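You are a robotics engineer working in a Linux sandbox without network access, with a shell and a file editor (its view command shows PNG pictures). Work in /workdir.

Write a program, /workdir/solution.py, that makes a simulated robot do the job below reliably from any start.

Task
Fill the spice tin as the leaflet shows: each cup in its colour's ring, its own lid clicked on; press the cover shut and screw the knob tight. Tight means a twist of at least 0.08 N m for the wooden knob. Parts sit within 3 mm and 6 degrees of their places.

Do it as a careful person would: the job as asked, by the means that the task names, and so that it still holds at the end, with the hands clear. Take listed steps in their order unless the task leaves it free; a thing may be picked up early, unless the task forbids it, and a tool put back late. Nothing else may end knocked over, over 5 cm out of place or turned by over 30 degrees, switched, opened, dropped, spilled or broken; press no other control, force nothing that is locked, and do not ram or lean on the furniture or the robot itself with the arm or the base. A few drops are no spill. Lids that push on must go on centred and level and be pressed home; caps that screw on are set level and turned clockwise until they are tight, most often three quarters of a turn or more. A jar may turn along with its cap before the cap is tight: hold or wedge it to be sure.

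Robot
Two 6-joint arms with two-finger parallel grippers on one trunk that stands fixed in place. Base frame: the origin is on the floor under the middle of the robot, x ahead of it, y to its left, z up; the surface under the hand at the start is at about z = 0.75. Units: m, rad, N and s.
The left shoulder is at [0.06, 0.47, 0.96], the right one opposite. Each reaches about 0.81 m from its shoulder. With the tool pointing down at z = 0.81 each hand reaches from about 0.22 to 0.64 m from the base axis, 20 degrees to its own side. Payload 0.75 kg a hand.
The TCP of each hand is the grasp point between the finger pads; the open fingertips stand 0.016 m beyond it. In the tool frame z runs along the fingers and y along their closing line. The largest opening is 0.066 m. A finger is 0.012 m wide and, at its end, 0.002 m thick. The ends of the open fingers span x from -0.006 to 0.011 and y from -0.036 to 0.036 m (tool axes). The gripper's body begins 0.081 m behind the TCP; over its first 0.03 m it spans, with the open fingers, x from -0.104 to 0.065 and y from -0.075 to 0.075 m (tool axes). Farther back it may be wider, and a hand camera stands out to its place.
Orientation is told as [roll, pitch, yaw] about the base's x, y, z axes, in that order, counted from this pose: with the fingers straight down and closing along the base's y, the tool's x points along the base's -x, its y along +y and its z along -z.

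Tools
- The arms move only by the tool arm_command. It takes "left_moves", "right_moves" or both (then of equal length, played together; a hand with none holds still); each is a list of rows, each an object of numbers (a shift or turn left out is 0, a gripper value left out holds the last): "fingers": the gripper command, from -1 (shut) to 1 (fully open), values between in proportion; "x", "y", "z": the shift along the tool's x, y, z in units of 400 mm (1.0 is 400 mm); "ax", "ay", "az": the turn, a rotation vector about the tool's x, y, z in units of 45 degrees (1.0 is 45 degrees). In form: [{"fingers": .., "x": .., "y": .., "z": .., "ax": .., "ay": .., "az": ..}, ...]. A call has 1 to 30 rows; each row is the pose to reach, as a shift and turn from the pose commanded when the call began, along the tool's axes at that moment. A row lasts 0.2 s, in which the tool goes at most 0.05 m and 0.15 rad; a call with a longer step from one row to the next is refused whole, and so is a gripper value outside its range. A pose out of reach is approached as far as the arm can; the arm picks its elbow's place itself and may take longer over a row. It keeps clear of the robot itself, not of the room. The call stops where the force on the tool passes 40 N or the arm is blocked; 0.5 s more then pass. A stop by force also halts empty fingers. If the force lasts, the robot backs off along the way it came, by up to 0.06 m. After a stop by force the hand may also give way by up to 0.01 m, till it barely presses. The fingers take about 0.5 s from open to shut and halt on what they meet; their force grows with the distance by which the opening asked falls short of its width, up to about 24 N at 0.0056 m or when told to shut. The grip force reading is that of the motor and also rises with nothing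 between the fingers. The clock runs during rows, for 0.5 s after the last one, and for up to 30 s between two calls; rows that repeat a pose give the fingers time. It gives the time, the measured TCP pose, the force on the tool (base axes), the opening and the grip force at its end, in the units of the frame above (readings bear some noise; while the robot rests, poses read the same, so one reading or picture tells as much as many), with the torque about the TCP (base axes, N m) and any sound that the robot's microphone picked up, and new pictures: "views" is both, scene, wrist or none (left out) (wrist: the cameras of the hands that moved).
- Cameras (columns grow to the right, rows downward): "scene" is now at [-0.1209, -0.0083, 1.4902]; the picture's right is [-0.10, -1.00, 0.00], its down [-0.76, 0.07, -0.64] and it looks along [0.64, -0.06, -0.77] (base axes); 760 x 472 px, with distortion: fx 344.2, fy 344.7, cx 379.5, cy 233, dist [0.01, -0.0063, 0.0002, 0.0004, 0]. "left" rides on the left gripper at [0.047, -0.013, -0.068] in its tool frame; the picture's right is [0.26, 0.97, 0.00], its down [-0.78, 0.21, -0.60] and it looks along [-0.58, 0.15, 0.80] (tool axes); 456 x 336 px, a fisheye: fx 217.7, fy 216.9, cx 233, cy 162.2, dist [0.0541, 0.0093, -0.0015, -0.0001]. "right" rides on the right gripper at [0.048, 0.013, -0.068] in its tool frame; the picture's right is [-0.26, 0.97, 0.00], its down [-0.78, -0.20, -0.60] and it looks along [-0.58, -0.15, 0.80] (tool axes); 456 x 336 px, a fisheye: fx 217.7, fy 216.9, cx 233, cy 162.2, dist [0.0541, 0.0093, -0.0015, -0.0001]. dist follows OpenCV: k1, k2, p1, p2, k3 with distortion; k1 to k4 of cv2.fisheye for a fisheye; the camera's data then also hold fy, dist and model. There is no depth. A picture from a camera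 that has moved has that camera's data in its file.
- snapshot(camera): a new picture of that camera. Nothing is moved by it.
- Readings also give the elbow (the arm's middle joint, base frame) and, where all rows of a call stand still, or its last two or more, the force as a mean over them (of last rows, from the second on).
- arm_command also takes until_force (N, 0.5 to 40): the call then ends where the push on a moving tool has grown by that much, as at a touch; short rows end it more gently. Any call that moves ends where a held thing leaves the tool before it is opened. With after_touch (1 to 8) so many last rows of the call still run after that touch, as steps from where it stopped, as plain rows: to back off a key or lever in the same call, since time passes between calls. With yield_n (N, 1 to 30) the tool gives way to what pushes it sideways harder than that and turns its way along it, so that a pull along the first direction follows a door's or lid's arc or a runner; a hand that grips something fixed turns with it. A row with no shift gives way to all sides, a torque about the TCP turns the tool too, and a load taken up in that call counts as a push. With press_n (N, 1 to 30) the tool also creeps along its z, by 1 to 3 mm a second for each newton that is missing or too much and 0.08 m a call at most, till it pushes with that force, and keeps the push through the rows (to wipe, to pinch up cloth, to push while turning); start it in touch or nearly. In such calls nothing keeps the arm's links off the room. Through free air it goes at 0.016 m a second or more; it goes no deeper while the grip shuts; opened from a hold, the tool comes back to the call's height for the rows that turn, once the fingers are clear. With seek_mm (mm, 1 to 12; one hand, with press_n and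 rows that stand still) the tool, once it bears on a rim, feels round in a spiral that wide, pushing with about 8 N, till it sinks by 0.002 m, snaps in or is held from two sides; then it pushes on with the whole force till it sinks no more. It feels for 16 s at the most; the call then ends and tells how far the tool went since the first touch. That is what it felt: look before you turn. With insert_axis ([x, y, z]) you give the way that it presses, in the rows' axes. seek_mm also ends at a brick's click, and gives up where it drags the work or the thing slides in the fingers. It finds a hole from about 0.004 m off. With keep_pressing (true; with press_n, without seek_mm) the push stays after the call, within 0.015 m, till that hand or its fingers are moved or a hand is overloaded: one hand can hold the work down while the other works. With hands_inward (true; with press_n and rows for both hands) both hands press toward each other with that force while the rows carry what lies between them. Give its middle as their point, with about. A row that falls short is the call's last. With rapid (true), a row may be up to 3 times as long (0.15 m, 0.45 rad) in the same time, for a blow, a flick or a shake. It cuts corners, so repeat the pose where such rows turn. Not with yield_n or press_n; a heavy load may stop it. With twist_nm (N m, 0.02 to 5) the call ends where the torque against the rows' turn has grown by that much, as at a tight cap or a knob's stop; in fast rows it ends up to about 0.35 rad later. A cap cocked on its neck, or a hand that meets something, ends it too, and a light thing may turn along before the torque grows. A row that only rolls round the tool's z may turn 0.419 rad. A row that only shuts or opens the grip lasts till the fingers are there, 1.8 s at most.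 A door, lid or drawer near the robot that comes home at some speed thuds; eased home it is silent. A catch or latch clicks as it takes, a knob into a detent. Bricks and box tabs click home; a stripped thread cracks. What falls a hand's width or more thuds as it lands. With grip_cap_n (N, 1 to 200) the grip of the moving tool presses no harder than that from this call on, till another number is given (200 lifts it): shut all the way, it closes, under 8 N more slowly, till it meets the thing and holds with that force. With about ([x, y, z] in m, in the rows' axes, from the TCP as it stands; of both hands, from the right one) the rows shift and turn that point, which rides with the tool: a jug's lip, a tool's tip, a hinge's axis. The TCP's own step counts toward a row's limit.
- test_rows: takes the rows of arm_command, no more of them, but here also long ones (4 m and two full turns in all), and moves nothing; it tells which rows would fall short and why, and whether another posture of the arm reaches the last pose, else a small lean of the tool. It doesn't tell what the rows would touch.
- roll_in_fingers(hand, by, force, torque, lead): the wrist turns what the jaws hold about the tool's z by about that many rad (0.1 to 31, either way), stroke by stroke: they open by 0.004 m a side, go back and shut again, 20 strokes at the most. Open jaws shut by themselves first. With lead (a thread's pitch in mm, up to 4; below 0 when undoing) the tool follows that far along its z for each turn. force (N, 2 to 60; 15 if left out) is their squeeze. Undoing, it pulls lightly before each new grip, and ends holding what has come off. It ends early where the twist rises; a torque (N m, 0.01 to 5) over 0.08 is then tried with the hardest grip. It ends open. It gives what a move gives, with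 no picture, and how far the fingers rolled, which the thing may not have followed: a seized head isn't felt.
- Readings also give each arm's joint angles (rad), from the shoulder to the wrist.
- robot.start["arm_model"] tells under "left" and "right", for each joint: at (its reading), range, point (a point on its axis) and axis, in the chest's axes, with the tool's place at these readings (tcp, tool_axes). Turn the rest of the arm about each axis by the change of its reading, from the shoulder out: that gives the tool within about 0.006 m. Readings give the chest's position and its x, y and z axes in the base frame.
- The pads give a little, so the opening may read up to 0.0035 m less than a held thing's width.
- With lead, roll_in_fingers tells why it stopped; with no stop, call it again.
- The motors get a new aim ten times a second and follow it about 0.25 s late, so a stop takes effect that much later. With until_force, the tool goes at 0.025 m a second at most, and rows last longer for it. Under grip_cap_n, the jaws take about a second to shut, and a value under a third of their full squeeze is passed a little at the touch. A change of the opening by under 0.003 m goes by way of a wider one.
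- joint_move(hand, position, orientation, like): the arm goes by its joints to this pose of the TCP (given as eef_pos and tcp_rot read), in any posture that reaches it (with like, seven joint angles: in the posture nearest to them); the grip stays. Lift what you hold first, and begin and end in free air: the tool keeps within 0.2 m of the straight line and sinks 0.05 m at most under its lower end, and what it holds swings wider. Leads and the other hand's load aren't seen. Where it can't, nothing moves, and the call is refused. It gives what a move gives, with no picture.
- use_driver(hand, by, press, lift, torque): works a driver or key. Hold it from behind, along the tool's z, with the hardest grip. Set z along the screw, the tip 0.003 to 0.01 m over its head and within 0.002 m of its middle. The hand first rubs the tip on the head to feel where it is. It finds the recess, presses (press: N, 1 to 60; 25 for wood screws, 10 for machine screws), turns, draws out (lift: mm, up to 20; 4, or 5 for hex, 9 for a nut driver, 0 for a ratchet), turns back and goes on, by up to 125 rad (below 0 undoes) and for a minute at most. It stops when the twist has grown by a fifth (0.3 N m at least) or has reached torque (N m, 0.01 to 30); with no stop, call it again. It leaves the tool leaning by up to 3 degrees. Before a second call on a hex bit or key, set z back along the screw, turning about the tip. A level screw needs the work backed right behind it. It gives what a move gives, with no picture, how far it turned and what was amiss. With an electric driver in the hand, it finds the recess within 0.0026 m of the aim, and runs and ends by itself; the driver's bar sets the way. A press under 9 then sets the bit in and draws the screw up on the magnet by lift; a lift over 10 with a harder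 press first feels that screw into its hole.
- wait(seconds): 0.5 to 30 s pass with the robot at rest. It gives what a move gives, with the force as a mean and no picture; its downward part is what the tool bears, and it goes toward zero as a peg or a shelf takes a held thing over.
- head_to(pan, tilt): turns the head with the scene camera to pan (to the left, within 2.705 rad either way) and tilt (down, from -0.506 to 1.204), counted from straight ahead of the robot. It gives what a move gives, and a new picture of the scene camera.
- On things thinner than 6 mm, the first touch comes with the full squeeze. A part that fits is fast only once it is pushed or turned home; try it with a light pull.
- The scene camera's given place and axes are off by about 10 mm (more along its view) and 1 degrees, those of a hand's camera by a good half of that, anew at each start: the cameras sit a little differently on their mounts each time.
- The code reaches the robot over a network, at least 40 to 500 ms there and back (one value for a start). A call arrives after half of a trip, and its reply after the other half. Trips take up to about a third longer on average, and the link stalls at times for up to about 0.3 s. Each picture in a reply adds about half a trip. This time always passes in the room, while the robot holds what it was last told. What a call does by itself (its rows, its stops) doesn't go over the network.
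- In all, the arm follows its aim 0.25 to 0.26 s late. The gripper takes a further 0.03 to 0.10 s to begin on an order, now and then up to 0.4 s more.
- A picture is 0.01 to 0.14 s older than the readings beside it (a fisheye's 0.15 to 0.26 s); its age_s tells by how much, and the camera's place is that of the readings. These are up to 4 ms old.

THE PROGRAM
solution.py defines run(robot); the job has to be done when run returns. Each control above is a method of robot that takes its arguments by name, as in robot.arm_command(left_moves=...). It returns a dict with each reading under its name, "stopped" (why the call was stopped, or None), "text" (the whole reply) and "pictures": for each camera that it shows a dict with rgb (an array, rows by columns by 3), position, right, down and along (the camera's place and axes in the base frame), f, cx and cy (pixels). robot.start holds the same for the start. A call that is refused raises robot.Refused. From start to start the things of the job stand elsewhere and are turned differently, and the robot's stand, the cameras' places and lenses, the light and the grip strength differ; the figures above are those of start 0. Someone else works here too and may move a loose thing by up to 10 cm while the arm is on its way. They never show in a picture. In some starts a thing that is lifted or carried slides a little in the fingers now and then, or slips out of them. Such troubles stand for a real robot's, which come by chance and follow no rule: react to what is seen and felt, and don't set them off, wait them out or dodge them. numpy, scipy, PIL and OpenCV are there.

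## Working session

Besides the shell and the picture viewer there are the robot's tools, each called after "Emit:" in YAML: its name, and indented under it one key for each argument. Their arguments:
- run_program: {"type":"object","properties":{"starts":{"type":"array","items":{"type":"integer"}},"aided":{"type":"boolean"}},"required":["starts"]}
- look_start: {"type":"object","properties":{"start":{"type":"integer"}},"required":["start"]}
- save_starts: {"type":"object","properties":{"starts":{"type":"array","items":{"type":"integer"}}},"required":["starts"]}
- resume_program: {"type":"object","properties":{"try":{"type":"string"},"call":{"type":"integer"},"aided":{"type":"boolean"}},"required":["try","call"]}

Start 0 reads:
clock: 0.0
left_eef_pos: [0.328, 0.1311, 1.0041]
left_tcp_rot: [0.016, 0.012, -0.003]
left_contact_force: [0.5, 0.5, 0.7]
left_wrist_torque: [0.0, 0.0, -0.05]
left_finger_gap: 0.066
left_grasp_force: 0.1
left_joint angles: [0.901, 0.271, 0.0, 1.396, 0.002, 1.494, 0.897]
left_elbow: [0.1463, 0.3619, 1.2331]
right_eef_pos: [0.3095, -0.1708, 1.0606]
right_tcp_rot: [-0.016, 0.012, 0.003]
right_contact_force: [0.9, 0.3, -0.4]
right_wrist_torque: [0.0, 0.01, 0.04]
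right_finger_gap: 0.066
right_grasp_force: 0.0
right_joint angles: [0.876, 0.115, 0.0, 1.426, -0.002, 1.621, 0.871]
right_elbow: [0.1198, -0.3979, 1.2512]
chest position: [0.0, -0.0001, 0.9601]
chest axes: [[1.0, -0.0002, 0.0], [0.0002, 1.0, 0.0], [0.0, 0.0, 1.0]]
head pan, tilt: [-0.096, 0.876]
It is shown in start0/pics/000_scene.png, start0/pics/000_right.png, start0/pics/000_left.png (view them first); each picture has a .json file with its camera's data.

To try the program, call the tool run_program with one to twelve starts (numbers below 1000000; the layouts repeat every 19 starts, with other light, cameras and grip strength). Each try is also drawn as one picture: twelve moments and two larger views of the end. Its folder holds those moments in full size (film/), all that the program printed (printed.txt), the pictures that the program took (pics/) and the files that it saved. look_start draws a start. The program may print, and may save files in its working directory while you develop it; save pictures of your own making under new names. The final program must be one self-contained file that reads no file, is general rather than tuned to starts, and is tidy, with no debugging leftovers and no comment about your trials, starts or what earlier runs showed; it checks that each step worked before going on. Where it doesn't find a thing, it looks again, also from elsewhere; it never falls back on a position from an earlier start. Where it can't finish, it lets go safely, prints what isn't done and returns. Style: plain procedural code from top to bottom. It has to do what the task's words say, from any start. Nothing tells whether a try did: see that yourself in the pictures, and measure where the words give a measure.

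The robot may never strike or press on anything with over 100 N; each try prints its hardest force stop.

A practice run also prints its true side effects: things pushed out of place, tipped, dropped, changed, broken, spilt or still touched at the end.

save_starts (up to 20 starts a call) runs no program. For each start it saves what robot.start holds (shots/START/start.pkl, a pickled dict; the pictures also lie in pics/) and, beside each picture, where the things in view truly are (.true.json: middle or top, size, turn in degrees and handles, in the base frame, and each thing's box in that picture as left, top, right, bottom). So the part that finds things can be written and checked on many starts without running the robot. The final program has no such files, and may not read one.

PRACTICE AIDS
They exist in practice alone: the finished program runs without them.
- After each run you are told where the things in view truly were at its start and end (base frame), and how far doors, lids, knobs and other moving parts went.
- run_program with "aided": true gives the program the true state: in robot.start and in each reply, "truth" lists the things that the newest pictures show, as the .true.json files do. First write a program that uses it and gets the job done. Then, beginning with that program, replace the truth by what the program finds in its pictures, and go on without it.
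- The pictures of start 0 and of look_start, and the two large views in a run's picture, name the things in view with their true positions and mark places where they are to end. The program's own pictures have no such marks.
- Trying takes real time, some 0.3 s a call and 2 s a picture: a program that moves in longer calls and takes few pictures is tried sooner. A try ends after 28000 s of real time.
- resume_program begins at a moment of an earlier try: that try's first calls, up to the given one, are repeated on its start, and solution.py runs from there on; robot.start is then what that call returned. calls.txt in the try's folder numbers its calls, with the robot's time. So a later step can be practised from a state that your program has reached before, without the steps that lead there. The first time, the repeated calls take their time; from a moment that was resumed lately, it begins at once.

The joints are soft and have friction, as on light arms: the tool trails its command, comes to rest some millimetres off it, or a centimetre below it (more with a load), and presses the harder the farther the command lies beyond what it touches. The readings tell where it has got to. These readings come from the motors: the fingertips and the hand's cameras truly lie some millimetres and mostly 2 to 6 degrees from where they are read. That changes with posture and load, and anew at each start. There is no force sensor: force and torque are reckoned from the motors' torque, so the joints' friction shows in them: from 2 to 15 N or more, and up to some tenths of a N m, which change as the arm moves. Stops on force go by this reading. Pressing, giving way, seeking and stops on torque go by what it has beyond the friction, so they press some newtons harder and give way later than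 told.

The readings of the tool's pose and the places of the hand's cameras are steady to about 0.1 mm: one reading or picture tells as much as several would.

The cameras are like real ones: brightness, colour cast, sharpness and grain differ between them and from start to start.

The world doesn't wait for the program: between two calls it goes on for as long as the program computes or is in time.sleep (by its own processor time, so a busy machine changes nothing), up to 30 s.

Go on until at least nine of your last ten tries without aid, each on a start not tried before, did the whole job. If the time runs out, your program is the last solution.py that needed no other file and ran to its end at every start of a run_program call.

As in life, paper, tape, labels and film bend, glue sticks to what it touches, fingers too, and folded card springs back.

```bash
cd /workdir; ls -laR . | head -50; for f in start0/pics/*.json; do echo $f; cat $f; echo; done
```

```text
.:
total 16
drwxr-xr-x  4 agent agent 4096 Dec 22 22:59 .
drwxr-xr-x 22 root  root  4096 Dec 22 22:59 ..
drwxr-xr-x  2 agent agent 4096 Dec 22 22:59 pics
drwxr-xr-x  3 agent agent 4096 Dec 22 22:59 start0

./pics:
total 8
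drwxr-xr-x 2 agent agent 4096 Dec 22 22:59 .
drwxr-xr-x 4 agent agent 4096 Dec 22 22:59 ..

./start0:
total 12
drwxr-xr-x 3 agent agent 4096 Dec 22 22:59 .
drwxr-xr-x 4 agent agent 4096 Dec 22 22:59 ..
drwxr-xr-x 2 agent agent 4096 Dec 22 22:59 pics

./start0/pics:
total 1016
drwxr-xr-x 2 agent agent   4096 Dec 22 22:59 .
drwxr-xr-x 3 agent agent   4096 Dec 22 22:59 ..
-rw-r--r-- 1 agent agent    270 Jan  1  1970 000_left.json
-rw-r--r-- 1 agent agent 271590 Jan  1  1970 000_left.png
-rw-r--r-- 1 agent agent    277 Jan  1  1970 000_right.json
-rw-r--r-- 1 agent agent 246210 Jan  1  1970 000_right.png
-rw-r--r-- 1 agent agent    277 Jan  1  1970 000_scene.json
-rw-r--r-- 1 agent agent 492195 Jan  1  1970 000_scene.png
start0/pics/000_left.json
{"position": [0.2809, 0.1169, 1.072], "right": [-0.2537, 0.967, 0.02], "down": [0.7847, 0.1938, 0.5888], "along": [0.5655, 0.1652, -0.808], "f": 217.7, "cx": 233.0, "cy": 162.2, "fy": 216.9, "dist": [0.0541, 0.0093, -0.0015, -0.0001], "model": "fisheye", "age_s": 0.234}
start0/pics/000_right.json
{"position": [0.2623, -0.1571, 1.1286], "right": [0.251, 0.9678, -0.0184], "down": [0.7844, -0.1923, 0.5897], "along": [0.5672, -0.1624, -0.8074], "f": 217.7, "cx": 233.0, "cy": 162.2, "fy": 216.9, "dist": [0.0541, 0.0093, -0.0015, -0.0001], "model": "fisheye", "age_s": 0.191}
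start0/pics/000_scene.json
{"position": [-0.1209, -0.0083, 1.4902], "right": [-0.0966, -0.9953, 0.0], "down": [-0.7646, 0.0742, -0.6402], "along": [0.6372, -0.0619, -0.7682], "f": 344.2, "cx": 379.5, "cy": 233.0, "fy": 344.7, "dist": [0.01, -0.0063, 0.0002, 0.0004, 0], "model": "radial", "age_s": 0.033}
```

View /workdir/start0/pics/000_scene.png

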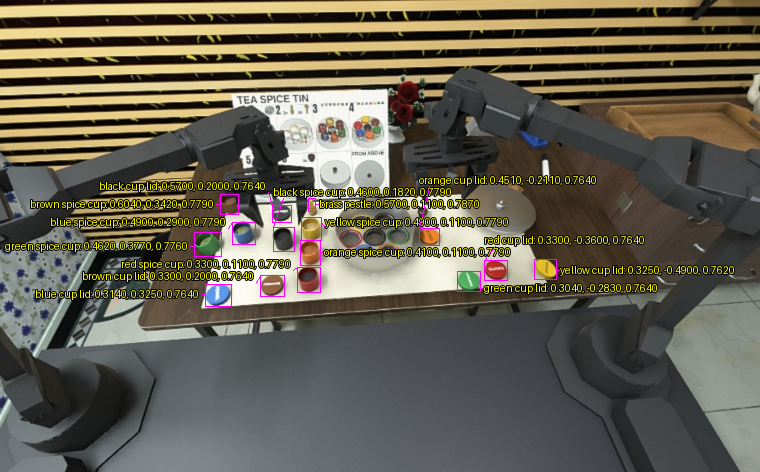

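View /workdir/start0/pics/000_right.png

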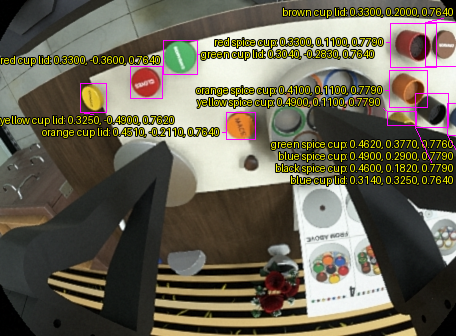

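View /workdir/start0/pics/000_left.png

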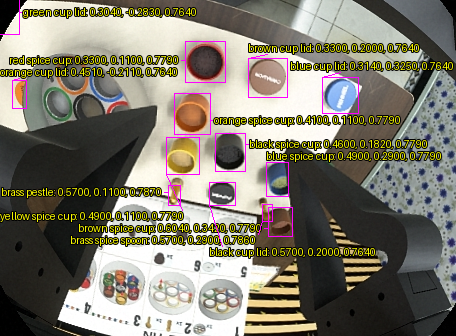

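Emit:
save_starts:
  starts: [0,1,2,3,4,5,6,7,8,9,10,11,12,13,14,15,16,17,18]

```text
shots/0: start.pkl, pics/000_scene.true.json, pics/000_right.true.json, pics/000_left.true.json
shots/1: start.pkl, pics/000_scene.true.json, pics/000_right.true.json, pics/000_left.true.json
shots/2: start.pkl, pics/000_scene.true.json, pics/000_right.true.json, pics/000_left.true.json
shots/3: start.pkl, pics/000_scene.true.json, pics/000_right.true.json, pics/000_left.true.json
shots/4: start.pkl, pics/000_scene.true.json, pics/000_right.true.json, pics/000_left.true.json
shots/5: start.pkl, pics/000_scene.true.json, pics/000_right.true.json, pics/000_left.true.json
shots/6: start.pkl, pics/000_scene.true.json, pics/000_right.true.json, pics/000_left.true.json
shots/7: start.pkl, pics/000_scene.true.json, pics/000_right.true.json, pics/000_left.true.json
shots/8: start.pkl, pics/000_scene.true.json, pics/000_right.true.json, pics/000_left.true.json
shots/9: start.pkl, pics/000_scene.true.json, pics/000_right.true.json, pics/000_left.true.json
shots/10: start.pkl, pics/000_scene.true.json, pics/000_right.true.json, pics/000_left.true.json
shots/11: start.pkl, pics/000_scene.true.json, pics/000_right.true.json, pics/000_left.true.json
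shots/12: start.pkl, pics/000_scene.true.json, pics/000_right.true.json, pics/000_left.true.json
shots/13: start.pkl, pics/000_scene.true.json, pics/000_right.true.json, pics/000_left.true.json
shots/14: start.pkl, pics/000_scene.true.json, pics/000_right.true.json, pics/000_left.true.json
shots/15: start.pkl, pics/000_scene.true.json, pics/000_right.true.json, pics/000_left.true.json
shots/16: start.pkl, pics/000_scene.true.json, pics/000_right.true.json, pics/000_left.true.json
shots/17: start.pkl, pics/000_scene.true.json, pics/000_right.true.json, pics/000_left.true.json
shots/18: start.pkl, pics/000_scene.true.json, pics/000_right.true.json, pics/000_left.true.json
```

```bash
cd /workdir; ls shots/0 shots/0/*; cat shots/0/pics/*scene*.true.json; python3 -c "import sys; print(sys.version)"; python3 -c "import cv2, numpy, scipy; print(cv2.__version__, numpy.__version__, scipy.__version__)"; nproc; free -g; pip list 2>/dev/null
```

```text
shots/0/start.pkl

shots/0:
pics
start.pkl

shots/0/pics:
000_left.json
000_left.png
000_left.true.json
000_right.json
000_right.png
000_right.true.json
000_scene.json
000_scene.png
000_scene.true.json
{"time_s": 0.0, "things": [{"name": "green spice cup", "centre": [0.462, 0.377, 0.776], "size": [0.048, 0.048, 0.042], "yaw": -63.0, "tilt": 13, "foot_top_z": [0.748, 0.803], "box": [194, 232, 221, 256]}, {"name": "brown spice cup", "centre": [0.604, 0.342, 0.779], "size": [0.048, 0.048, 0.042], "yaw": -73.0, "tilt": 0, "foot_top_z": [0.758, 0.8], "box": [220, 194, 238, 214]}, {"name": "yellow spice cup", "centre": [0.49, 0.11, 0.779], "size": [0.048, 0.048, 0.042], "yaw": -90.0, "tilt": 0, "foot_top_z": [0.758, 0.8], "box": [301, 217, 321, 240]}, {"name": "red spice cup", "centre": [0.33, 0.11, 0.779], "size": [0.048, 0.048, 0.042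], "yaw": -90.0, "tilt": 0, "foot_top_z": [0.758, 0.8], "box": [297, 267, 320, 292]}, {"name": "blue spice cup", "centre": [0.49, 0.29, 0.779], "size": [0.048, 0.048, 0.042], "yaw": -90.0, "tilt": 0, "foot_top_z": [0.758, 0.8], "box": [232, 222, 255, 244]}, {"name": "orange spice cup", "centre": [0.41, 0.11, 0.779], "size": [0.048, 0.048, 0.042], "yaw": -90.0, "tilt": 0, "foot_top_z": [0.758, 0.8], "box": [300, 240, 320, 265]}, {"name": "black spice cup", "centre": [0.46, 0.182, 0.779], "size": [0.048, 0.048, 0.042], "yaw": 34.0, "tilt": 0, "foot_top_z": [0.758, 0.8], "box": [273, 227, 294, 251]}, {"name": "brass spice spoon", "centre": [0.57, 0.29, 0.786], "size": [0.019, 0.007, 0.057], "yaw": -90.0, "tilt": 0, "foot_top_z": [0.758, 0.815]}, {"name": "brass pestle", "centre": [0.57, 0.11, 0.787], "size": [0.014, 0.014, 0.058], "yaw": -90.0, "tilt": 0, "foot_top_z": [0.758, 0.816], "box": [308, 198, 315, 211]}, {"name": "green cup lid", "centre": [0.304, -0.283, 0.764], "size": [0.054, 0.054, 0.012], "yaw": -176.0, "tilt": 0, "foot_top_z": [0.758, 0.77], "box": [457, 271, 480, 291]}, {"name": "brown cup lid", "centre": [0.33, 0.2, 0.764], "size": [0.054, 0.054, 0.012], "yaw": -90.0, "tilt": 0, "foot_top_z": [0.758, 0.77], "box": [260, 275, 284, 296]}, {"name": "yellow cup lid", "centre": [0.325, -0.49, 0.762], "size": [0.054, 0.054, 0.012], "yaw": -28.0, "tilt": 13, "foot_top_z": [0.748, 0.776], "box": [534, 259, 556, 279]}, {"name": "red cup lid", "centre": [0.33, -0.36, 0.764], "size": [0.054, 0.054, 0.012], "yaw": -90.0, "tilt": 0, "foot_top_z": [0.758, 0.77], "box": [484, 260, 507, 280]}, {"name": "blue cup lid", "centre": [0.314, 0.325, 0.764], "size": [0.054, 0.054, 0.012], "yaw": -169.0, "tilt": 0, "foot_top_z": [0.758, 0.77], "box": [205, 284, 231, 306]}, {"name":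 "orange cup lid", "centre": [0.451, -0.211, 0.764], "size": [0.054, 0.054, 0.012], "yaw": 9.0, "tilt": 0, "foot_top_z": [0.758, 0.77], "box": [419, 228, 439, 245]}, {"name": "black cup lid", "centre": [0.57, 0.2, 0.764], "size": [0.054, 0.054, 0.012], "yaw": -90.0, "tilt": 0, "foot_top_z": [0.758, 0.77], "box": [272, 205, 291, 222]}]}3.13.15 (main, Aug  5 2026, 12:25:43) [GCC 15.3.0]
4.12.0 2.3.5 1.16.1
2
               total        used        free      shared  buff/cache   available
Mem:               3           0           3           0           0           3
Swap:              0           0           0
```

```bash
cd /workdir; cat > show.py <<'E'
import pickle, json, glob
s=pickle.load(open('shots/0/start.pkl','rb'))
for k,v in s.items():
    if k=='pictures':
        for c,p in v.items(): print(c,{kk:(vv if kk!='rgb' else vv.shape) for kk,vv in p.items()})
    else: print(k,':',v)
for i in range(19):
    th={}
    for f in glob.glob(f'shots/{i}/pics/*.true.json'):
        for t in json.load(open(f))['things']:
            th[t['name']]=t
    print('---',i)
    for n in sorted(th):
        t=th[n]; print('  ',n,{k:v for k,v in t.items() if k not in('name','box')})
E
python3 show.py | head -150
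```

```text
stopped : None
text : clock: 0.0
left_eef_pos: [0.328, 0.1311, 1.0041]
left_tcp_rot: [0.016, 0.012, -0.003]
left_contact_force: [0.5, 0.5, 0.7]
left_wrist_torque: [0.0, 0.0, -0.05]
left_finger_gap: 0.066
left_grasp_force: 0.1
left_joint angles: [0.901, 0.271, 0.0, 1.396, 0.002, 1.494, 0.897]
left_elbow: [0.1463, 0.3619, 1.2331]
right_eef_pos: [0.3095, -0.1708, 1.0606]
right_tcp_rot: [-0.016, 0.012, 0.003]
right_contact_force: [0.9, 0.3, -0.4]
right_wrist_torque: [0.0, 0.01, 0.04]
right_finger_gap: 0.066
right_grasp_force: 0.0
right_joint angles: [0.876, 0.115, 0.0, 1.426, -0.002, 1.621, 0.871]
right_elbow: [0.1198, -0.3979, 1.2512]
chest position: [0.0, -0.0001, 0.9601]
chest axes: [[1.0, -0.0002, 0.0], [0.0002, 1.0, 0.0], [0.0, 0.0, 1.0]]
head pan, tilt: [-0.096, 0.876]
clock : 0.0
left_eef_pos : [0.328, 0.1311, 1.0041]
left_tcp_rot : [0.016, 0.012, -0.003]
left_contact_force : [0.5, 0.5, 0.7]
left_wrist_torque : [0.0, 0.0, -0.05]
left_finger_gap : 0.066
left_grasp_force : 0.1
left_joint angles : [0.901, 0.271, 0.0, 1.396, 0.002, 1.494, 0.897]
left_elbow : [0.1463, 0.3619, 1.2331]
right_eef_pos : [0.3095, -0.1708, 1.0606]
right_tcp_rot : [-0.016, 0.012, 0.003]
right_contact_force : [0.9, 0.3, -0.4]
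right_wrist_torque : [0.0, 0.01, 0.04]
right_finger_gap : 0.066
right_grasp_force : 0.0
right_joint angles : [0.876, 0.115, 0.0, 1.426, -0.002, 1.621, 0.871]
right_elbow : [0.1198, -0.3979, 1.2512]
chest position : [0.0, -0.0001, 0.9601]
chest axes : [[1.0, -0.0002, 0.0], [0.0002, 1.0, 0.0], [0.0, 0.0, 1.0]]
head pan, tilt : [-0.096, 0.876]
scene {'position': array([-0.1209, -0.0083,  1.4902]), 'right': array([-0.0966, -0.9953,  0.    ]), 'down': array([-0.7646,  0.0742, -0.6402]), 'along': array([ 0.6372, -0.0619, -0.7682]), 'f': 344.2, 'cx': 379.5, 'cy': 233.0, 'fy': 344.7, 'dist': array([ 0.01  , -0.0063,  0.0002,  0.0004,  0.    ]), 'model': 'radial', 'age_s': 0.033, 'rgb': (472, 760, 3)}
right {'position': array([ 0.2623, -0.1571,  1.1286]), 'right': array([ 0.251 ,  0.9678, -0.0184]), 'down': array([ 0.7844, -0.1923,  0.5897]), 'along': array([ 0.5672, -0.1624, -0.8074]), 'f': 217.7, 'cx': 233.0, 'cy': 162.2, 'fy': 216.9, 'dist': array([ 0.0541,  0.0093, -0.0015, -0.0001]), 'model': 'fisheye', 'age_s': 0.191, 'rgb': (336, 456, 3)}
left {'position': array([0.2809, 0.1169, 1.072 ]), 'right': array([-0.2537,  0.967 ,  0.02  ]), 'down': array([0.7847, 0.1938, 0.5888]), 'along': array([ 0.5655,  0.1652, -0.808 ]), 'f': 217.7, 'cx': 233.0, 'cy': 162.2, 'fy': 216.9, 'dist': array([ 0.0541,  0.0093, -0.0015, -0.0001]), 'model': 'fisheye', 'age_s': 0.234, 'rgb': (336, 456, 3)}
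arm_model : {'left': {'at': [0.90094, 0.27122, 0.0, 1.39714, 0.00087, 1.49435, 0.8971], 'range': [[-3.05433, 3.05433], [-1.81514, 1.22173], [0.0, 0.0], [0.03491, 3.10669], [-3.05433, 3.05433], [-1.8326, 2.19911], [-3.05433, 3.05433]], 'point': [[0.06, 0.47, -0.048], [0.06, 0.47, 0.0], [0.06, 0.47, 0.0], [0.1455, 0.362, 0.2731], [0.2691, 0.206, 0.2536], [0.3309, 0.1279, 0.2439], [0.3295, 0.1296, 0.1391]], 'axis': [[0.0, 0.0, -1.0], [0.7839, 0.6209, 0.0], [0.0, 0.0, 0.0], [0.7839, 0.6209, 0.0], [-0.6179, 0.7802, 0.0974], [0.7839, 0.6209, -0.0009], [0.0138, -0.0161, 0.9998]], 'slides': [False, False, False, False, False, False, False], 'tcp': [0.3282, 0.1312, 0.0442], 'tool_axes': [[-0.9999, 0.0028, 0.0131], [0.0031, 0.9999, 0.016], [-0.013, 0.0161, -0.9998]]}, 'right': {'at': [0.87633, 0.11554, 0.0, 1.42524, -0.00105, 1.62141, 0.87144], 'range': [[-3.05433, 3.05433], [-1.81514, 1.22173], [0.0, 0.0], [0.03491, 3.10669], [-3.05433, 3.05433], [-1.8326, 2.19911], [-3.05433, 3.05433]], 'point': [[0.06, -0.47, -0.0481], [0.06, -0.47, 0.0], [0.06, -0.47, 0.0], [0.12, -0.398, 0.2911], [0.2479, -0.2444, 0.2971], [0.3119, -0.1676, 0.3001], [0.3106, -0.1693, 0.1954]], 'axis': [[0.0, 0.0, 1.0], [-0.7684, 0.64, 0.0], [0.0, 0.0, 0.0], [-0.7684, 0.64, 0.0], [0.6397, 0.768, 0.0301], [-0.7683, 0.64, -0.0011], [-0.0123, -0.0165, -0.9998]], 'slides': [False, False, False, False, False, False, False], 'tcp': [0.3095, -0.1709, 0.1004], 'tool_axes': [[-0.9999, -0.0039, 0.0116], [-0.0041, 0.9999, -0.0164], [-0.0115, -0.0165, -0.9998]]}}
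--- 0
   black cup lid {'centre': [0.57, 0.2, 0.764], 'size': [0.054, 0.054, 0.012], 'yaw': -90.0, 'tilt': 0, 'foot_top_z': [0.758, 0.77]}
   black spice cup {'centre': [0.46, 0.182, 0.779], 'size': [0.048, 0.048, 0.042], 'yaw': 34.0, 'tilt': 0, 'foot_top_z': [0.758, 0.8]}
   blue cup lid {'centre': [0.314, 0.325, 0.764], 'size': [0.054, 0.054, 0.012], 'yaw': -169.0, 'tilt': 0, 'foot_top_z': [0.758, 0.77]}
   blue spice cup {'centre': [0.49, 0.29, 0.779], 'size': [0.048, 0.048, 0.042], 'yaw': -90.0, 'tilt': 0, 'foot_top_z': [0.758, 0.8]}
   brass pestle {'centre': [0.57, 0.11, 0.787], 'size': [0.014, 0.014, 0.058], 'yaw': -90.0, 'tilt': 0, 'foot_top_z': [0.758, 0.816]}
   brass spice spoon {'centre': [0.57, 0.29, 0.786], 'size': [0.019, 0.007, 0.057], 'yaw': -90.0, 'tilt': 0, 'foot_top_z': [0.758, 0.815]}
   brown cup lid {'centre': [0.33, 0.2, 0.764], 'size': [0.054, 0.054, 0.012], 'yaw': -90.0, 'tilt': 0, 'foot_top_z': [0.758, 0.77]}
   brown spice cup {'centre': [0.604, 0.342, 0.779], 'size': [0.048, 0.048, 0.042], 'yaw': -73.0, 'tilt': 0, 'foot_top_z': [0.758, 0.8]}
   green cup lid {'centre': [0.304, -0.283, 0.764], 'size': [0.054, 0.054, 0.012], 'yaw': -176.0, 'tilt': 0, 'foot_top_z': [0.758, 0.77]}
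   green spice cup {'centre': [0.462, 0.377, 0.776], 'size': [0.048, 0.048, 0.042], 'yaw': -63.0, 'tilt': 13, 'foot_top_z': [0.748, 0.803]}
   orange cup lid {'centre': [0.451, -0.211, 0.764], 'size': [0.054, 0.054, 0.012], 'yaw': 9.0, 'tilt': 0, 'foot_top_z': [0.758, 0.77]}
   orange spice cup {'centre': [0.41, 0.11, 0.779], 'size': [0.048, 0.048, 0.042], 'yaw': -90.0, 'tilt': 0, 'foot_top_z': [0.758, 0.8]}
   red cup lid {'centre': [0.33, -0.36, 0.764], 'size': [0.054, 0.054, 0.012], 'yaw': -90.0, 'tilt': 0, 'foot_top_z': [0.758, 0.77]}
   red spice cup {'centre': [0.33, 0.11, 0.779], 'size': [0.048, 0.048, 0.042], 'yaw': -90.0, 'tilt': 0, 'foot_top_z': [0.758, 0.8]}
   yellow cup lid {'centre': [0.325, -0.49, 0.762], 'size': [0.054, 0.054, 0.012], 'yaw': -28.0, 'tilt': 13, 'foot_top_z': [0.748, 0.776]}
   yellow spice cup {'centre': [0.49, 0.11, 0.779], 'size': [0.048, 0.048, 0.042], 'yaw': -90.0, 'tilt': 0, 'foot_top_z': [0.758, 0.8]}
--- 1
   black cup lid {'centre': [0.457, 0.222, 0.764], 'size': [0.054, 0.054, 0.012], 'yaw': 8.0, 'tilt': 0, 'foot_top_z': [0.758, 0.77]}
   black spice cup {'centre': [0.39, 0.25, 0.779], 'size': [0.048, 0.048, 0.042], 'yaw': -90.0, 'tilt': 0, 'foot_top_z': [0.758, 0.8]}
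   blue cup lid {'centre': [0.288, 0.39, 0.764], 'size': [0.054, 0.054, 0.012], 'yaw': 75.0, 'tilt': 0, 'foot_top_z': [0.758, 0.77]}
   blue spice cup {'centre': [0.39, 0.34, 0.779], 'size': [0.048, 0.048, 0.042], 'yaw': -90.0, 'tilt': 0, 'foot_top_z': [0.758, 0.8]}
   brass pestle {'centre': [0.47, 0.16, 0.787], 'size': [0.014, 0.014, 0.058], 'yaw': -90.0, 'tilt': 0, 'foot_top_z': [0.758, 0.816]}
   brass spice spoon {'centre': [0.47, 0.34, 0.786], 'size': [0.019, 0.007, 0.057], 'yaw': -90.0, 'tilt': 0, 'foot_top_z': [0.758, 0.815]}
   brown cup lid {'centre': [0.23, 0.25, 0.764], 'size': [0.054, 0.054, 0.012], 'yaw': -90.0, 'tilt': 0, 'foot_top_z': [0.758, 0.77]}
   brown spice cup {'centre': [0.435, 0.419, 0.777], 'size': [0.048, 0.048, 0.042], 'yaw': 111.0, 'tilt': 18, 'foot_top_z': [0.747, 0.807]}
   green cup lid {'centre': [0.23, -0.23, 0.764], 'size': [0.054, 0.054, 0.012], 'yaw': -90.0, 'tilt': 0, 'foot_top_z': [0.758, 0.77]}
   green spice cup {'centre': [0.31, 0.261, 0.779], 'size': [0.048, 0.048, 0.042], 'yaw': -139.0, 'tilt': 0, 'foot_top_z': [0.758, 0.8]}
   orange cup lid {'centre': [0.23, -0.15, 0.764], 'size': [0.054, 0.054, 0.012], 'yaw': -90.0, 'tilt': 0, 'foot_top_z': [0.758, 0.77]}
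   orange spice cup {'centre': [0.307, 0.189, 0.779], 'size': [0.048, 0.048, 0.042], 'yaw': -90.0, 'tilt': 0, 'foot_top_z': [0.758, 0.8]}
   red cup lid {'centre': [0.23, -0.31, 0.764], 'size': [0.054, 0.054, 0.012], 'yaw': -90.0, 'tilt': 0, 'foot_top_z': [0.758, 0.77]}
   red spice cup {'centre': [0.23, 0.16, 0.779], 'size': [0.048, 0.048, 0.042], 'yaw': -90.0, 'tilt': 0, 'foot_top_z': [0.758, 0.8]}
   yellow cup lid {'centre': [0.23, -0.39, 0.764], 'size': [0.054, 0.054, 0.012], 'yaw': -90.0, 'tilt': 0, 'foot_top_z': [0.758, 0.77]}
   yellow spice cup {'centre': [0.39, 0.16, 0.779], 'size': [0.048, 0.048, 0.042], 'yaw': -90.0, 'tilt': 0, 'foot_top_z': [0.758, 0.8]}
--- 2
   black cup lid {'centre': [0.588, 0.14, 0.764], 'size': [0.054, 0.054, 0.012], 'yaw': 88.0, 'tilt': 0, 'foot_top_z': [0.758, 0.77]}
   black spice cup {'centre': [0.49, 0.1, 0.779], 'size': [0.048, 0.048, 0.042], 'yaw': -90.0, 'tilt': 0, 'foot_top_z': [0.758, 0.8]}
   blue cup lid {'centre': [0.507, 0.176, 0.764], 'size': [0.054, 0.054, 0.012], 'yaw': 6.0, 'tilt': 0, 'foot_top_z': [0.758, 0.77]}
   blue spice cup {'centre': [0.431, 0.271, 0.777], 'size': [0.048, 0.048, 0.042], 'yaw': 2.0, 'tilt': 17, 'foot_top_z': [0.749, 0.804]}
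   brass pestle {'centre': [0.57, 0.01, 0.787], 'size': [0.014, 0.014, 0.058], 'yaw': -90.0, 'tilt': 0, 'foot_top_z': [0.758, 0.816]}
   brass spice spoon {'centre': [0.57, 0.19, 0.786], 'size': [0.019, 0.007, 0.057], 'yaw': -90.0, 'tilt': 0, 'foot_top_z': [0.758, 0.815]}
   brown cup lid {'centre': [0.596, 0.251, 0.763], 'size': [0.054, 0.054, 0.012], 'yaw': 25.0, 'tilt': 15, 'foot_top_z': [0.747, 0.779]}
   brown spice cup {'centre': [0.33, 0.19, 0.779], 'size': [0.048, 0.048, 0.042], 'yaw': -90.0, 'tilt': 0, 'foot_top_z': [0.758, 0.8]}
   green cup lid {'centre': [0.417, -0.321, 0.764], 'size': [0.054, 0.054, 0.012], 'yaw': -137.0, 'tilt': 0, 'foot_top_z': [0.758, 0.77]}
   green spice cup {'centre': [0.41, 0.1, 0.779], 'size': [0.048, 0.048, 0.042], 'yaw': -90.0, 'tilt': 0, 'foot_top_z': [0.758, 0.8]}
   orange cup lid {'centre': [0.334, -0.333, 0.764], 'size': [0.054, 0.054, 0.012], 'yaw': -87.0, 'tilt': 0, 'foot_top_z': [0.758, 0.77]}
   orange spice cup {'centre': [0.327, 0.031, 0.779], 'size': [0.048, 0.048, 0.042], 'yaw': 170.0, 'tilt': 0, 'foot_top_z': [0.758, 0.8]}
   red cup lid {'centre': [0.33, -0.46, 0.764], 'size': [0.054, 0.054, 0.012], 'yaw': -90.0, 'tilt': 0, 'foot_top_z': [0.758, 0.77]}
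   red spice cup {'centre': [0.514, 0.011, 0.779], 'size': [0.048, 0.048, 0.042], 'yaw': 150.0, 'tilt': 0, 'foot_top_z': [0.758, 0.8]}
   yellow cup lid {'centre': [0.33, -0.54, 0.764], 'size': [0.054, 0.054, 0.012], 'yaw': -90.0, 'tilt': 0, 'foot_top_z': [0.758, 0.77]}
   yellow spice cup {'centre': [0.507, 0.274, 0.776], 'size': [0.048, 0.048, 0.042], 'yaw': -29.0, 'tilt': 15, 'foot_top_z': [0.747, 0.805]}
--- 3
   black cup lid {'centre': [0.57, 0.25, 0.764], 'size': [0.054, 0.054, 0.012], 'yaw': -90.0, 'tilt': 0, 'foot_top_z': [0.758, 0.77]}
   black spice cup {'centre': [0.531, 0.421, 0.777], 'size': [0.048, 0.048, 0.042], 'yaw': 4.0, 'tilt': 17, 'foot_top_z': [0.749, 0.804]}
   blue cup lid {'centre': [0.41, 0.34, 0.764], 'size': [0.054, 0.054, 0.012], 'yaw': -90.0, 'tilt': 0, 'foot_top_z': [0.758, 0.77]}
   blue spice cup {'centre': [0.327, 0.293, 0.779], 'size': [0.048, 0.048, 0.042], 'yaw': -169.0, 'tilt': 0, 'foot_top_z': [0.758, 0.8]}
   brass pestle {'centre': [0.57, 0.16, 0.787], 'size': [0.014, 0.014, 0.058], 'yaw': -90.0, 'tilt': 0, 'foot_top_z': [0.758, 0.816]}
   brass spice spoon {'centre': [0.57, 0.34, 0.786], 'size': [0.019, 0.007, 0.057], 'yaw': -90.0, 'tilt': 0, 'foot_top_z': [0.758, 0.815]}
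   brown cup lid {'centre': [0.612, 0.406, 0.761], 'size': [0.054, 0.054, 0.012], 'yaw': 100.0, 'tilt': 11, 'foot_top_z': [0.748, 0.774]}
   brown spice cup {'centre': [0.482, 0.257, 0.779], 'size': [0.048, 0.048, 0.042], 'yaw': 29.0, 'tilt': 0, 'foot_top_z': [0.758, 0.8]}
   green cup lid {'centre': [0.421, -0.184, 0.764], 'size': [0.054, 0.054, 0.012], 'yaw': -149.0, 'tilt': 0, 'foot_top_z': [0.758, 0.77]}
   green spice cup {'centre': [0.366, 0.422, 0.776], 'size': [0.048, 0.048, 0.042], 'yaw': -52.0, 'tilt': 16, 'foot_top_z': [0.747, 0.806]}
   orange cup lid {'centre': [0.323, -0.185, 0.764], 'size': [0.054, 0.054, 0.012], 'yaw': -175.0, 'tilt': 0, 'foot_top_z': [0.758, 0.77]}
   orange spice cup {'centre': [0.403, 0.21, 0.779], 'size': [0.048, 0.048, 0.042], 'yaw': 165.0, 'tilt': 0, 'foot_top_z': [0.758, 0.8]}
   red cup lid {'centre': [0.33, -0.31, 0.764], 'size': [0.054, 0.054, 0.012], 'yaw': -90.0, 'tilt': 0, 'foot_top_z': [0.758, 0.77]}
   red spice cup {'centre': [0.33, 0.16, 0.779], 'size': [0.048, 0.048, 0.042], 'yaw': -90.0, 'tilt': 0, 'foot_top_z': [0.758, 0.8]}
   yellow cup lid {'centre': [0.309, -0.383, 0.764], 'size': [0.054, 0.054, 0.012], 'yaw': 100.0, 'tilt': 0, 'foot_top_z': [0.758, 0.77]}
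   yellow spice cup {'centre': [0.49, 0.16, 0.779], 'size': [0.048, 0.048, 0.042], 'yaw': -90.0, 'tilt': 0, 'foot_top_z': [0.758, 0.8]}
--- 4
   black cup lid {'centre': [0.52, 0.25, 0.764], 'size': [0.054, 0.054, 0.012], 'yaw': -90.0, 'tilt': 0, 'foot_top_z': [0.758, 0.77]}
   black spice cup {'centre': [0.495, 0.408, 0.779], 'size': [0.048, 0.048, 0.042], 'yaw': 92.0, 'tilt': 0, 'foot_top_z': [0.758, 0.8]}
   blue cup lid {'centre': [0.262, 0.405, 0.764], 'size': [0.054, 0.054, 0.012], 'yaw': 92.0, 'tilt': 0, 'foot_top_z': [0.758, 0.77]}
   blue spice cup {'centre': [0.435, 0.291, 0.779], 'size': [0.048, 0.048, 0.042], 'yaw': 71.0, 'tilt': 0, 'foot_top_z': [0.758, 0.8]}
   brass pestle {'centre': [0.52, 0.16, 0.787], 'size': [0.014, 0.014, 0.058], 'yaw': -90.0, 'tilt': 0, 'foot_top_z': [0.758, 0.816]}
   brass spice spoon {'centre': [0.52, 0.34, 0.786], 'size': [0.019, 0.007, 0.057], 'yaw': -90.0, 'tilt': 0, 'foot_top_z': [0.758, 0.815]}
   brown cup lid {'centre': [0.357, 0.291, 0.764], 'size': [0.054, 0.054, 0.012], 'yaw': 100.0, 'tilt': 0, 'foot_top_z': [0.758, 0.77]}
   brown spice cup {'centre': [0.28, 0.34, 0.779], 'size': [0.048, 0.048, 0.042], 'yaw': -90.0, 'tilt': 0, 'foot_top_z': [0.758, 0.8]}
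   green cup lid {'centre': [0.363, -0.178, 0.764], 'size': [0.054, 0.054, 0.012], 'yaw': 14.0, 'tilt': 0, 'foot_top_z': [0.758, 0.77]}
   green spice cup {'centre': [0.362, 0.406, 0.779], 'size': [0.048, 0.048, 0.042], 'yaw': 128.0, 'tilt': 0, 'foot_top_z': [0.758, 0.8]}
   orange cup lid {'centre': [0.28, -0.15, 0.764], 'size': [0.054, 0.054, 0.012], 'yaw': -90.0, 'tilt': 0, 'foot_top_z': [0.758, 0.77]}
   orange spice cup {'centre': [0.258, 0.055, 0.779], 'size': [0.048, 0.048, 0.042], 'yaw': -94.0, 'tilt': 0, 'foot_top_z': [0.758, 0.8]}
   red cup lid {'centre': [0.26, -0.322, 0.764], 'size': [0.054, 0.054, 0.012], 'yaw': 5.0, 'tilt': 0, 'foot_top_z': [0.758, 0.77]}
   red spice cup {'centre': [0.28, 0.192, 0.779], 'size': [0.048, 0.048, 0.042], 'yaw': -36.0, 'tilt': 0, 'foot_top_z': [0.758, 0.8]}
   yellow cup lid {'centre': [0.278, -0.408, 0.764], 'size': [0.054, 0.054, 0.012], 'yaw': -93.0, 'tilt': 0, 'foot_top_z': [0.758, 0.77]}
   yellow spice cup {'centre': [0.44, 0.16, 0.779], 'size': [0.048, 0.048, 0.042], 'yaw': -90.0, 'tilt': 0, 'foot_top_z': [0.758, 0.8]}
--- 5
   black cup lid {'centre': [0.574, 0.16, 0.764], 'size': [0.054, 0.054, 0.012], 'yaw': -90.0, 'tilt': 0, 'foot_top_z': [0.758, 0.77]}
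   black spice cup {'centre': [0.476, 0.085, 0.779], 'size': [0.048, 0.048, 0.042], 'yaw': -180.0, 'tilt': 0, 'foot_top_z': [0.758, 0.8]}
   blue cup lid {'centre': [0.428, 0.346, 0.764], 'size': [0.054, 0.054, 0.012], 'yaw': -5.0, 'tilt': 0, 'foot_top_z': [0.758, 0.77]}
   blue spice cup {'centre': [0.36, 0.2, 0.779], 'size': [0.048, 0.048, 0.042], 'yaw': 163.0, 'tilt': 0, 'foot_top_z': [0.758, 0.8]}
   brass pestle {'centre': [0.57, 0.11, 0.787], 'size': [0.014, 0.014, 0.058], 'yaw': -90.0, 'tilt': 0, 'foot_top_z': [0.758, 0.816]}
   brass spice spoon {'centre': [0.57, 0.29, 0.786], 'size': [0.019, 0.007, 0.057], 'yaw': -90.0, 'tilt': 0, 'foot_top_z': [0.758, 0.815]}
   brown cup lid {'centre': [0.49, 0.197, 0.764], 'size': [0.054, 0.054, 0.012], 'yaw': 118.0, 'tilt': 0, 'foot_top_z': [0.758, 0.77]}
   brown spice cup {'centre': [0.309, 0.328, 0.779], 'size': [0.048, 0.048, 0.042], 'yaw': 159.0, 'tilt': 0, 'foot_top_z': [0.758, 0.8]}
   green cup lid {'centre': [0.33, -0.28, 0.764], 'size': [0.054, 0.054, 0.012], 'yaw': -90.0, 'tilt': 0, 'foot_top_z': [0.758, 0.77]}
   green spice cup {'centre': [0.613, 0.352, 0.779], 'size': [0.048, 0.048, 0.042], 'yaw': 176.0, 'tilt': 0, 'foot_top_z': [0.758, 0.8]}
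   orange cup lid {'centre': [0.33, -0.2, 0.764], 'size': [0.054, 0.054, 0.012], 'yaw': -90.0, 'tilt': 0, 'foot_top_z': [0.758, 0.77]}
   orange spice cup {'centre': [0.525, 0.372, 0.776], 'size': [0.048, 0.048, 0.042], 'yaw': 10.0, 'tilt': 16, 'foot_top_z': [0.748, 0.804]}
   red cup lid {'centre': [0.33, -0.36, 0.764], 'size': [0.054, 0.054, 0.012], 'yaw': -90.0, 'tilt': 0, 'foot_top_z': [0.758, 0.77]}
   red spice cup {'centre': [0.308, 0.125, 0.779], 'size': [0.048, 0.048, 0.042], 'yaw': 60.0, 'tilt': 0, 'foot_top_z': [0.758, 0.8]}
   yellow cup lid {'centre': [0.336, -0.451, 0.764], 'size': [0.054, 0.054, 0.012], 'yaw': -136.0, 'tilt': 0, 'foot_top_z': [0.758, 0.77]}
   yellow spice cup {'centre': [0.398, 0.092, 0.779], 'size': [0.048, 0.048, 0.042], 'yaw': -45.0, 'tilt': 0, 'foot_top_z': [0.758, 0.8]}
--- 6
   black cup lid {'centre': [0.57, 0.15, 0.764], 'size': [0.054, 0.054, 0.012], 'yaw': -90.0, 'tilt': 0, 'foot_top_z': [0.758, 0.77]}
   black spice cup {'centre': [0.49, 0.15, 0.779], 'size': [0.048, 0.048, 0.042], 'yaw': -90.0, 'tilt': 0, 'foot_top_z': [0.758, 0.8]}Traceback (most recent call last):
  File "/workdir/show.py", line 14, in <module>
    t=th[n]; print('  ',n,{k:v for k,v in t.items() if k not in('name','box')})
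             ~~~~~^^^^^^^^^^^^^^^^^^^^^^^^^^^^^^^^^^^^^^^^^^^^^^^^^^^^^^^^^^^^^
BrokenPipeError: [Errno 32] Broken pipe
```

```bash
cd /workdir; cat > mont.py <<'E'
import cv2, numpy as np
ims=[cv2.imread(f'shots/{i}/pics/000_scene.png') for i in range(19)]
for g in range(0,19,4):
    r=[im[60:340,140:620] for im in ims[g:g+4]]
    r=[cv2.resize(x,None,fx=2,fy=2,interpolation=cv2.INTER_CUBIC) for x in r]
    while len(r)<4: r.append(r[0]*0)
    cv2.imwrite(f'pics/m{g//4}.png',np.vstack([np.hstack(r[:2]),np.hstack(r[2:])]))
E
python3 mont.py
```

```text
(no output)
```

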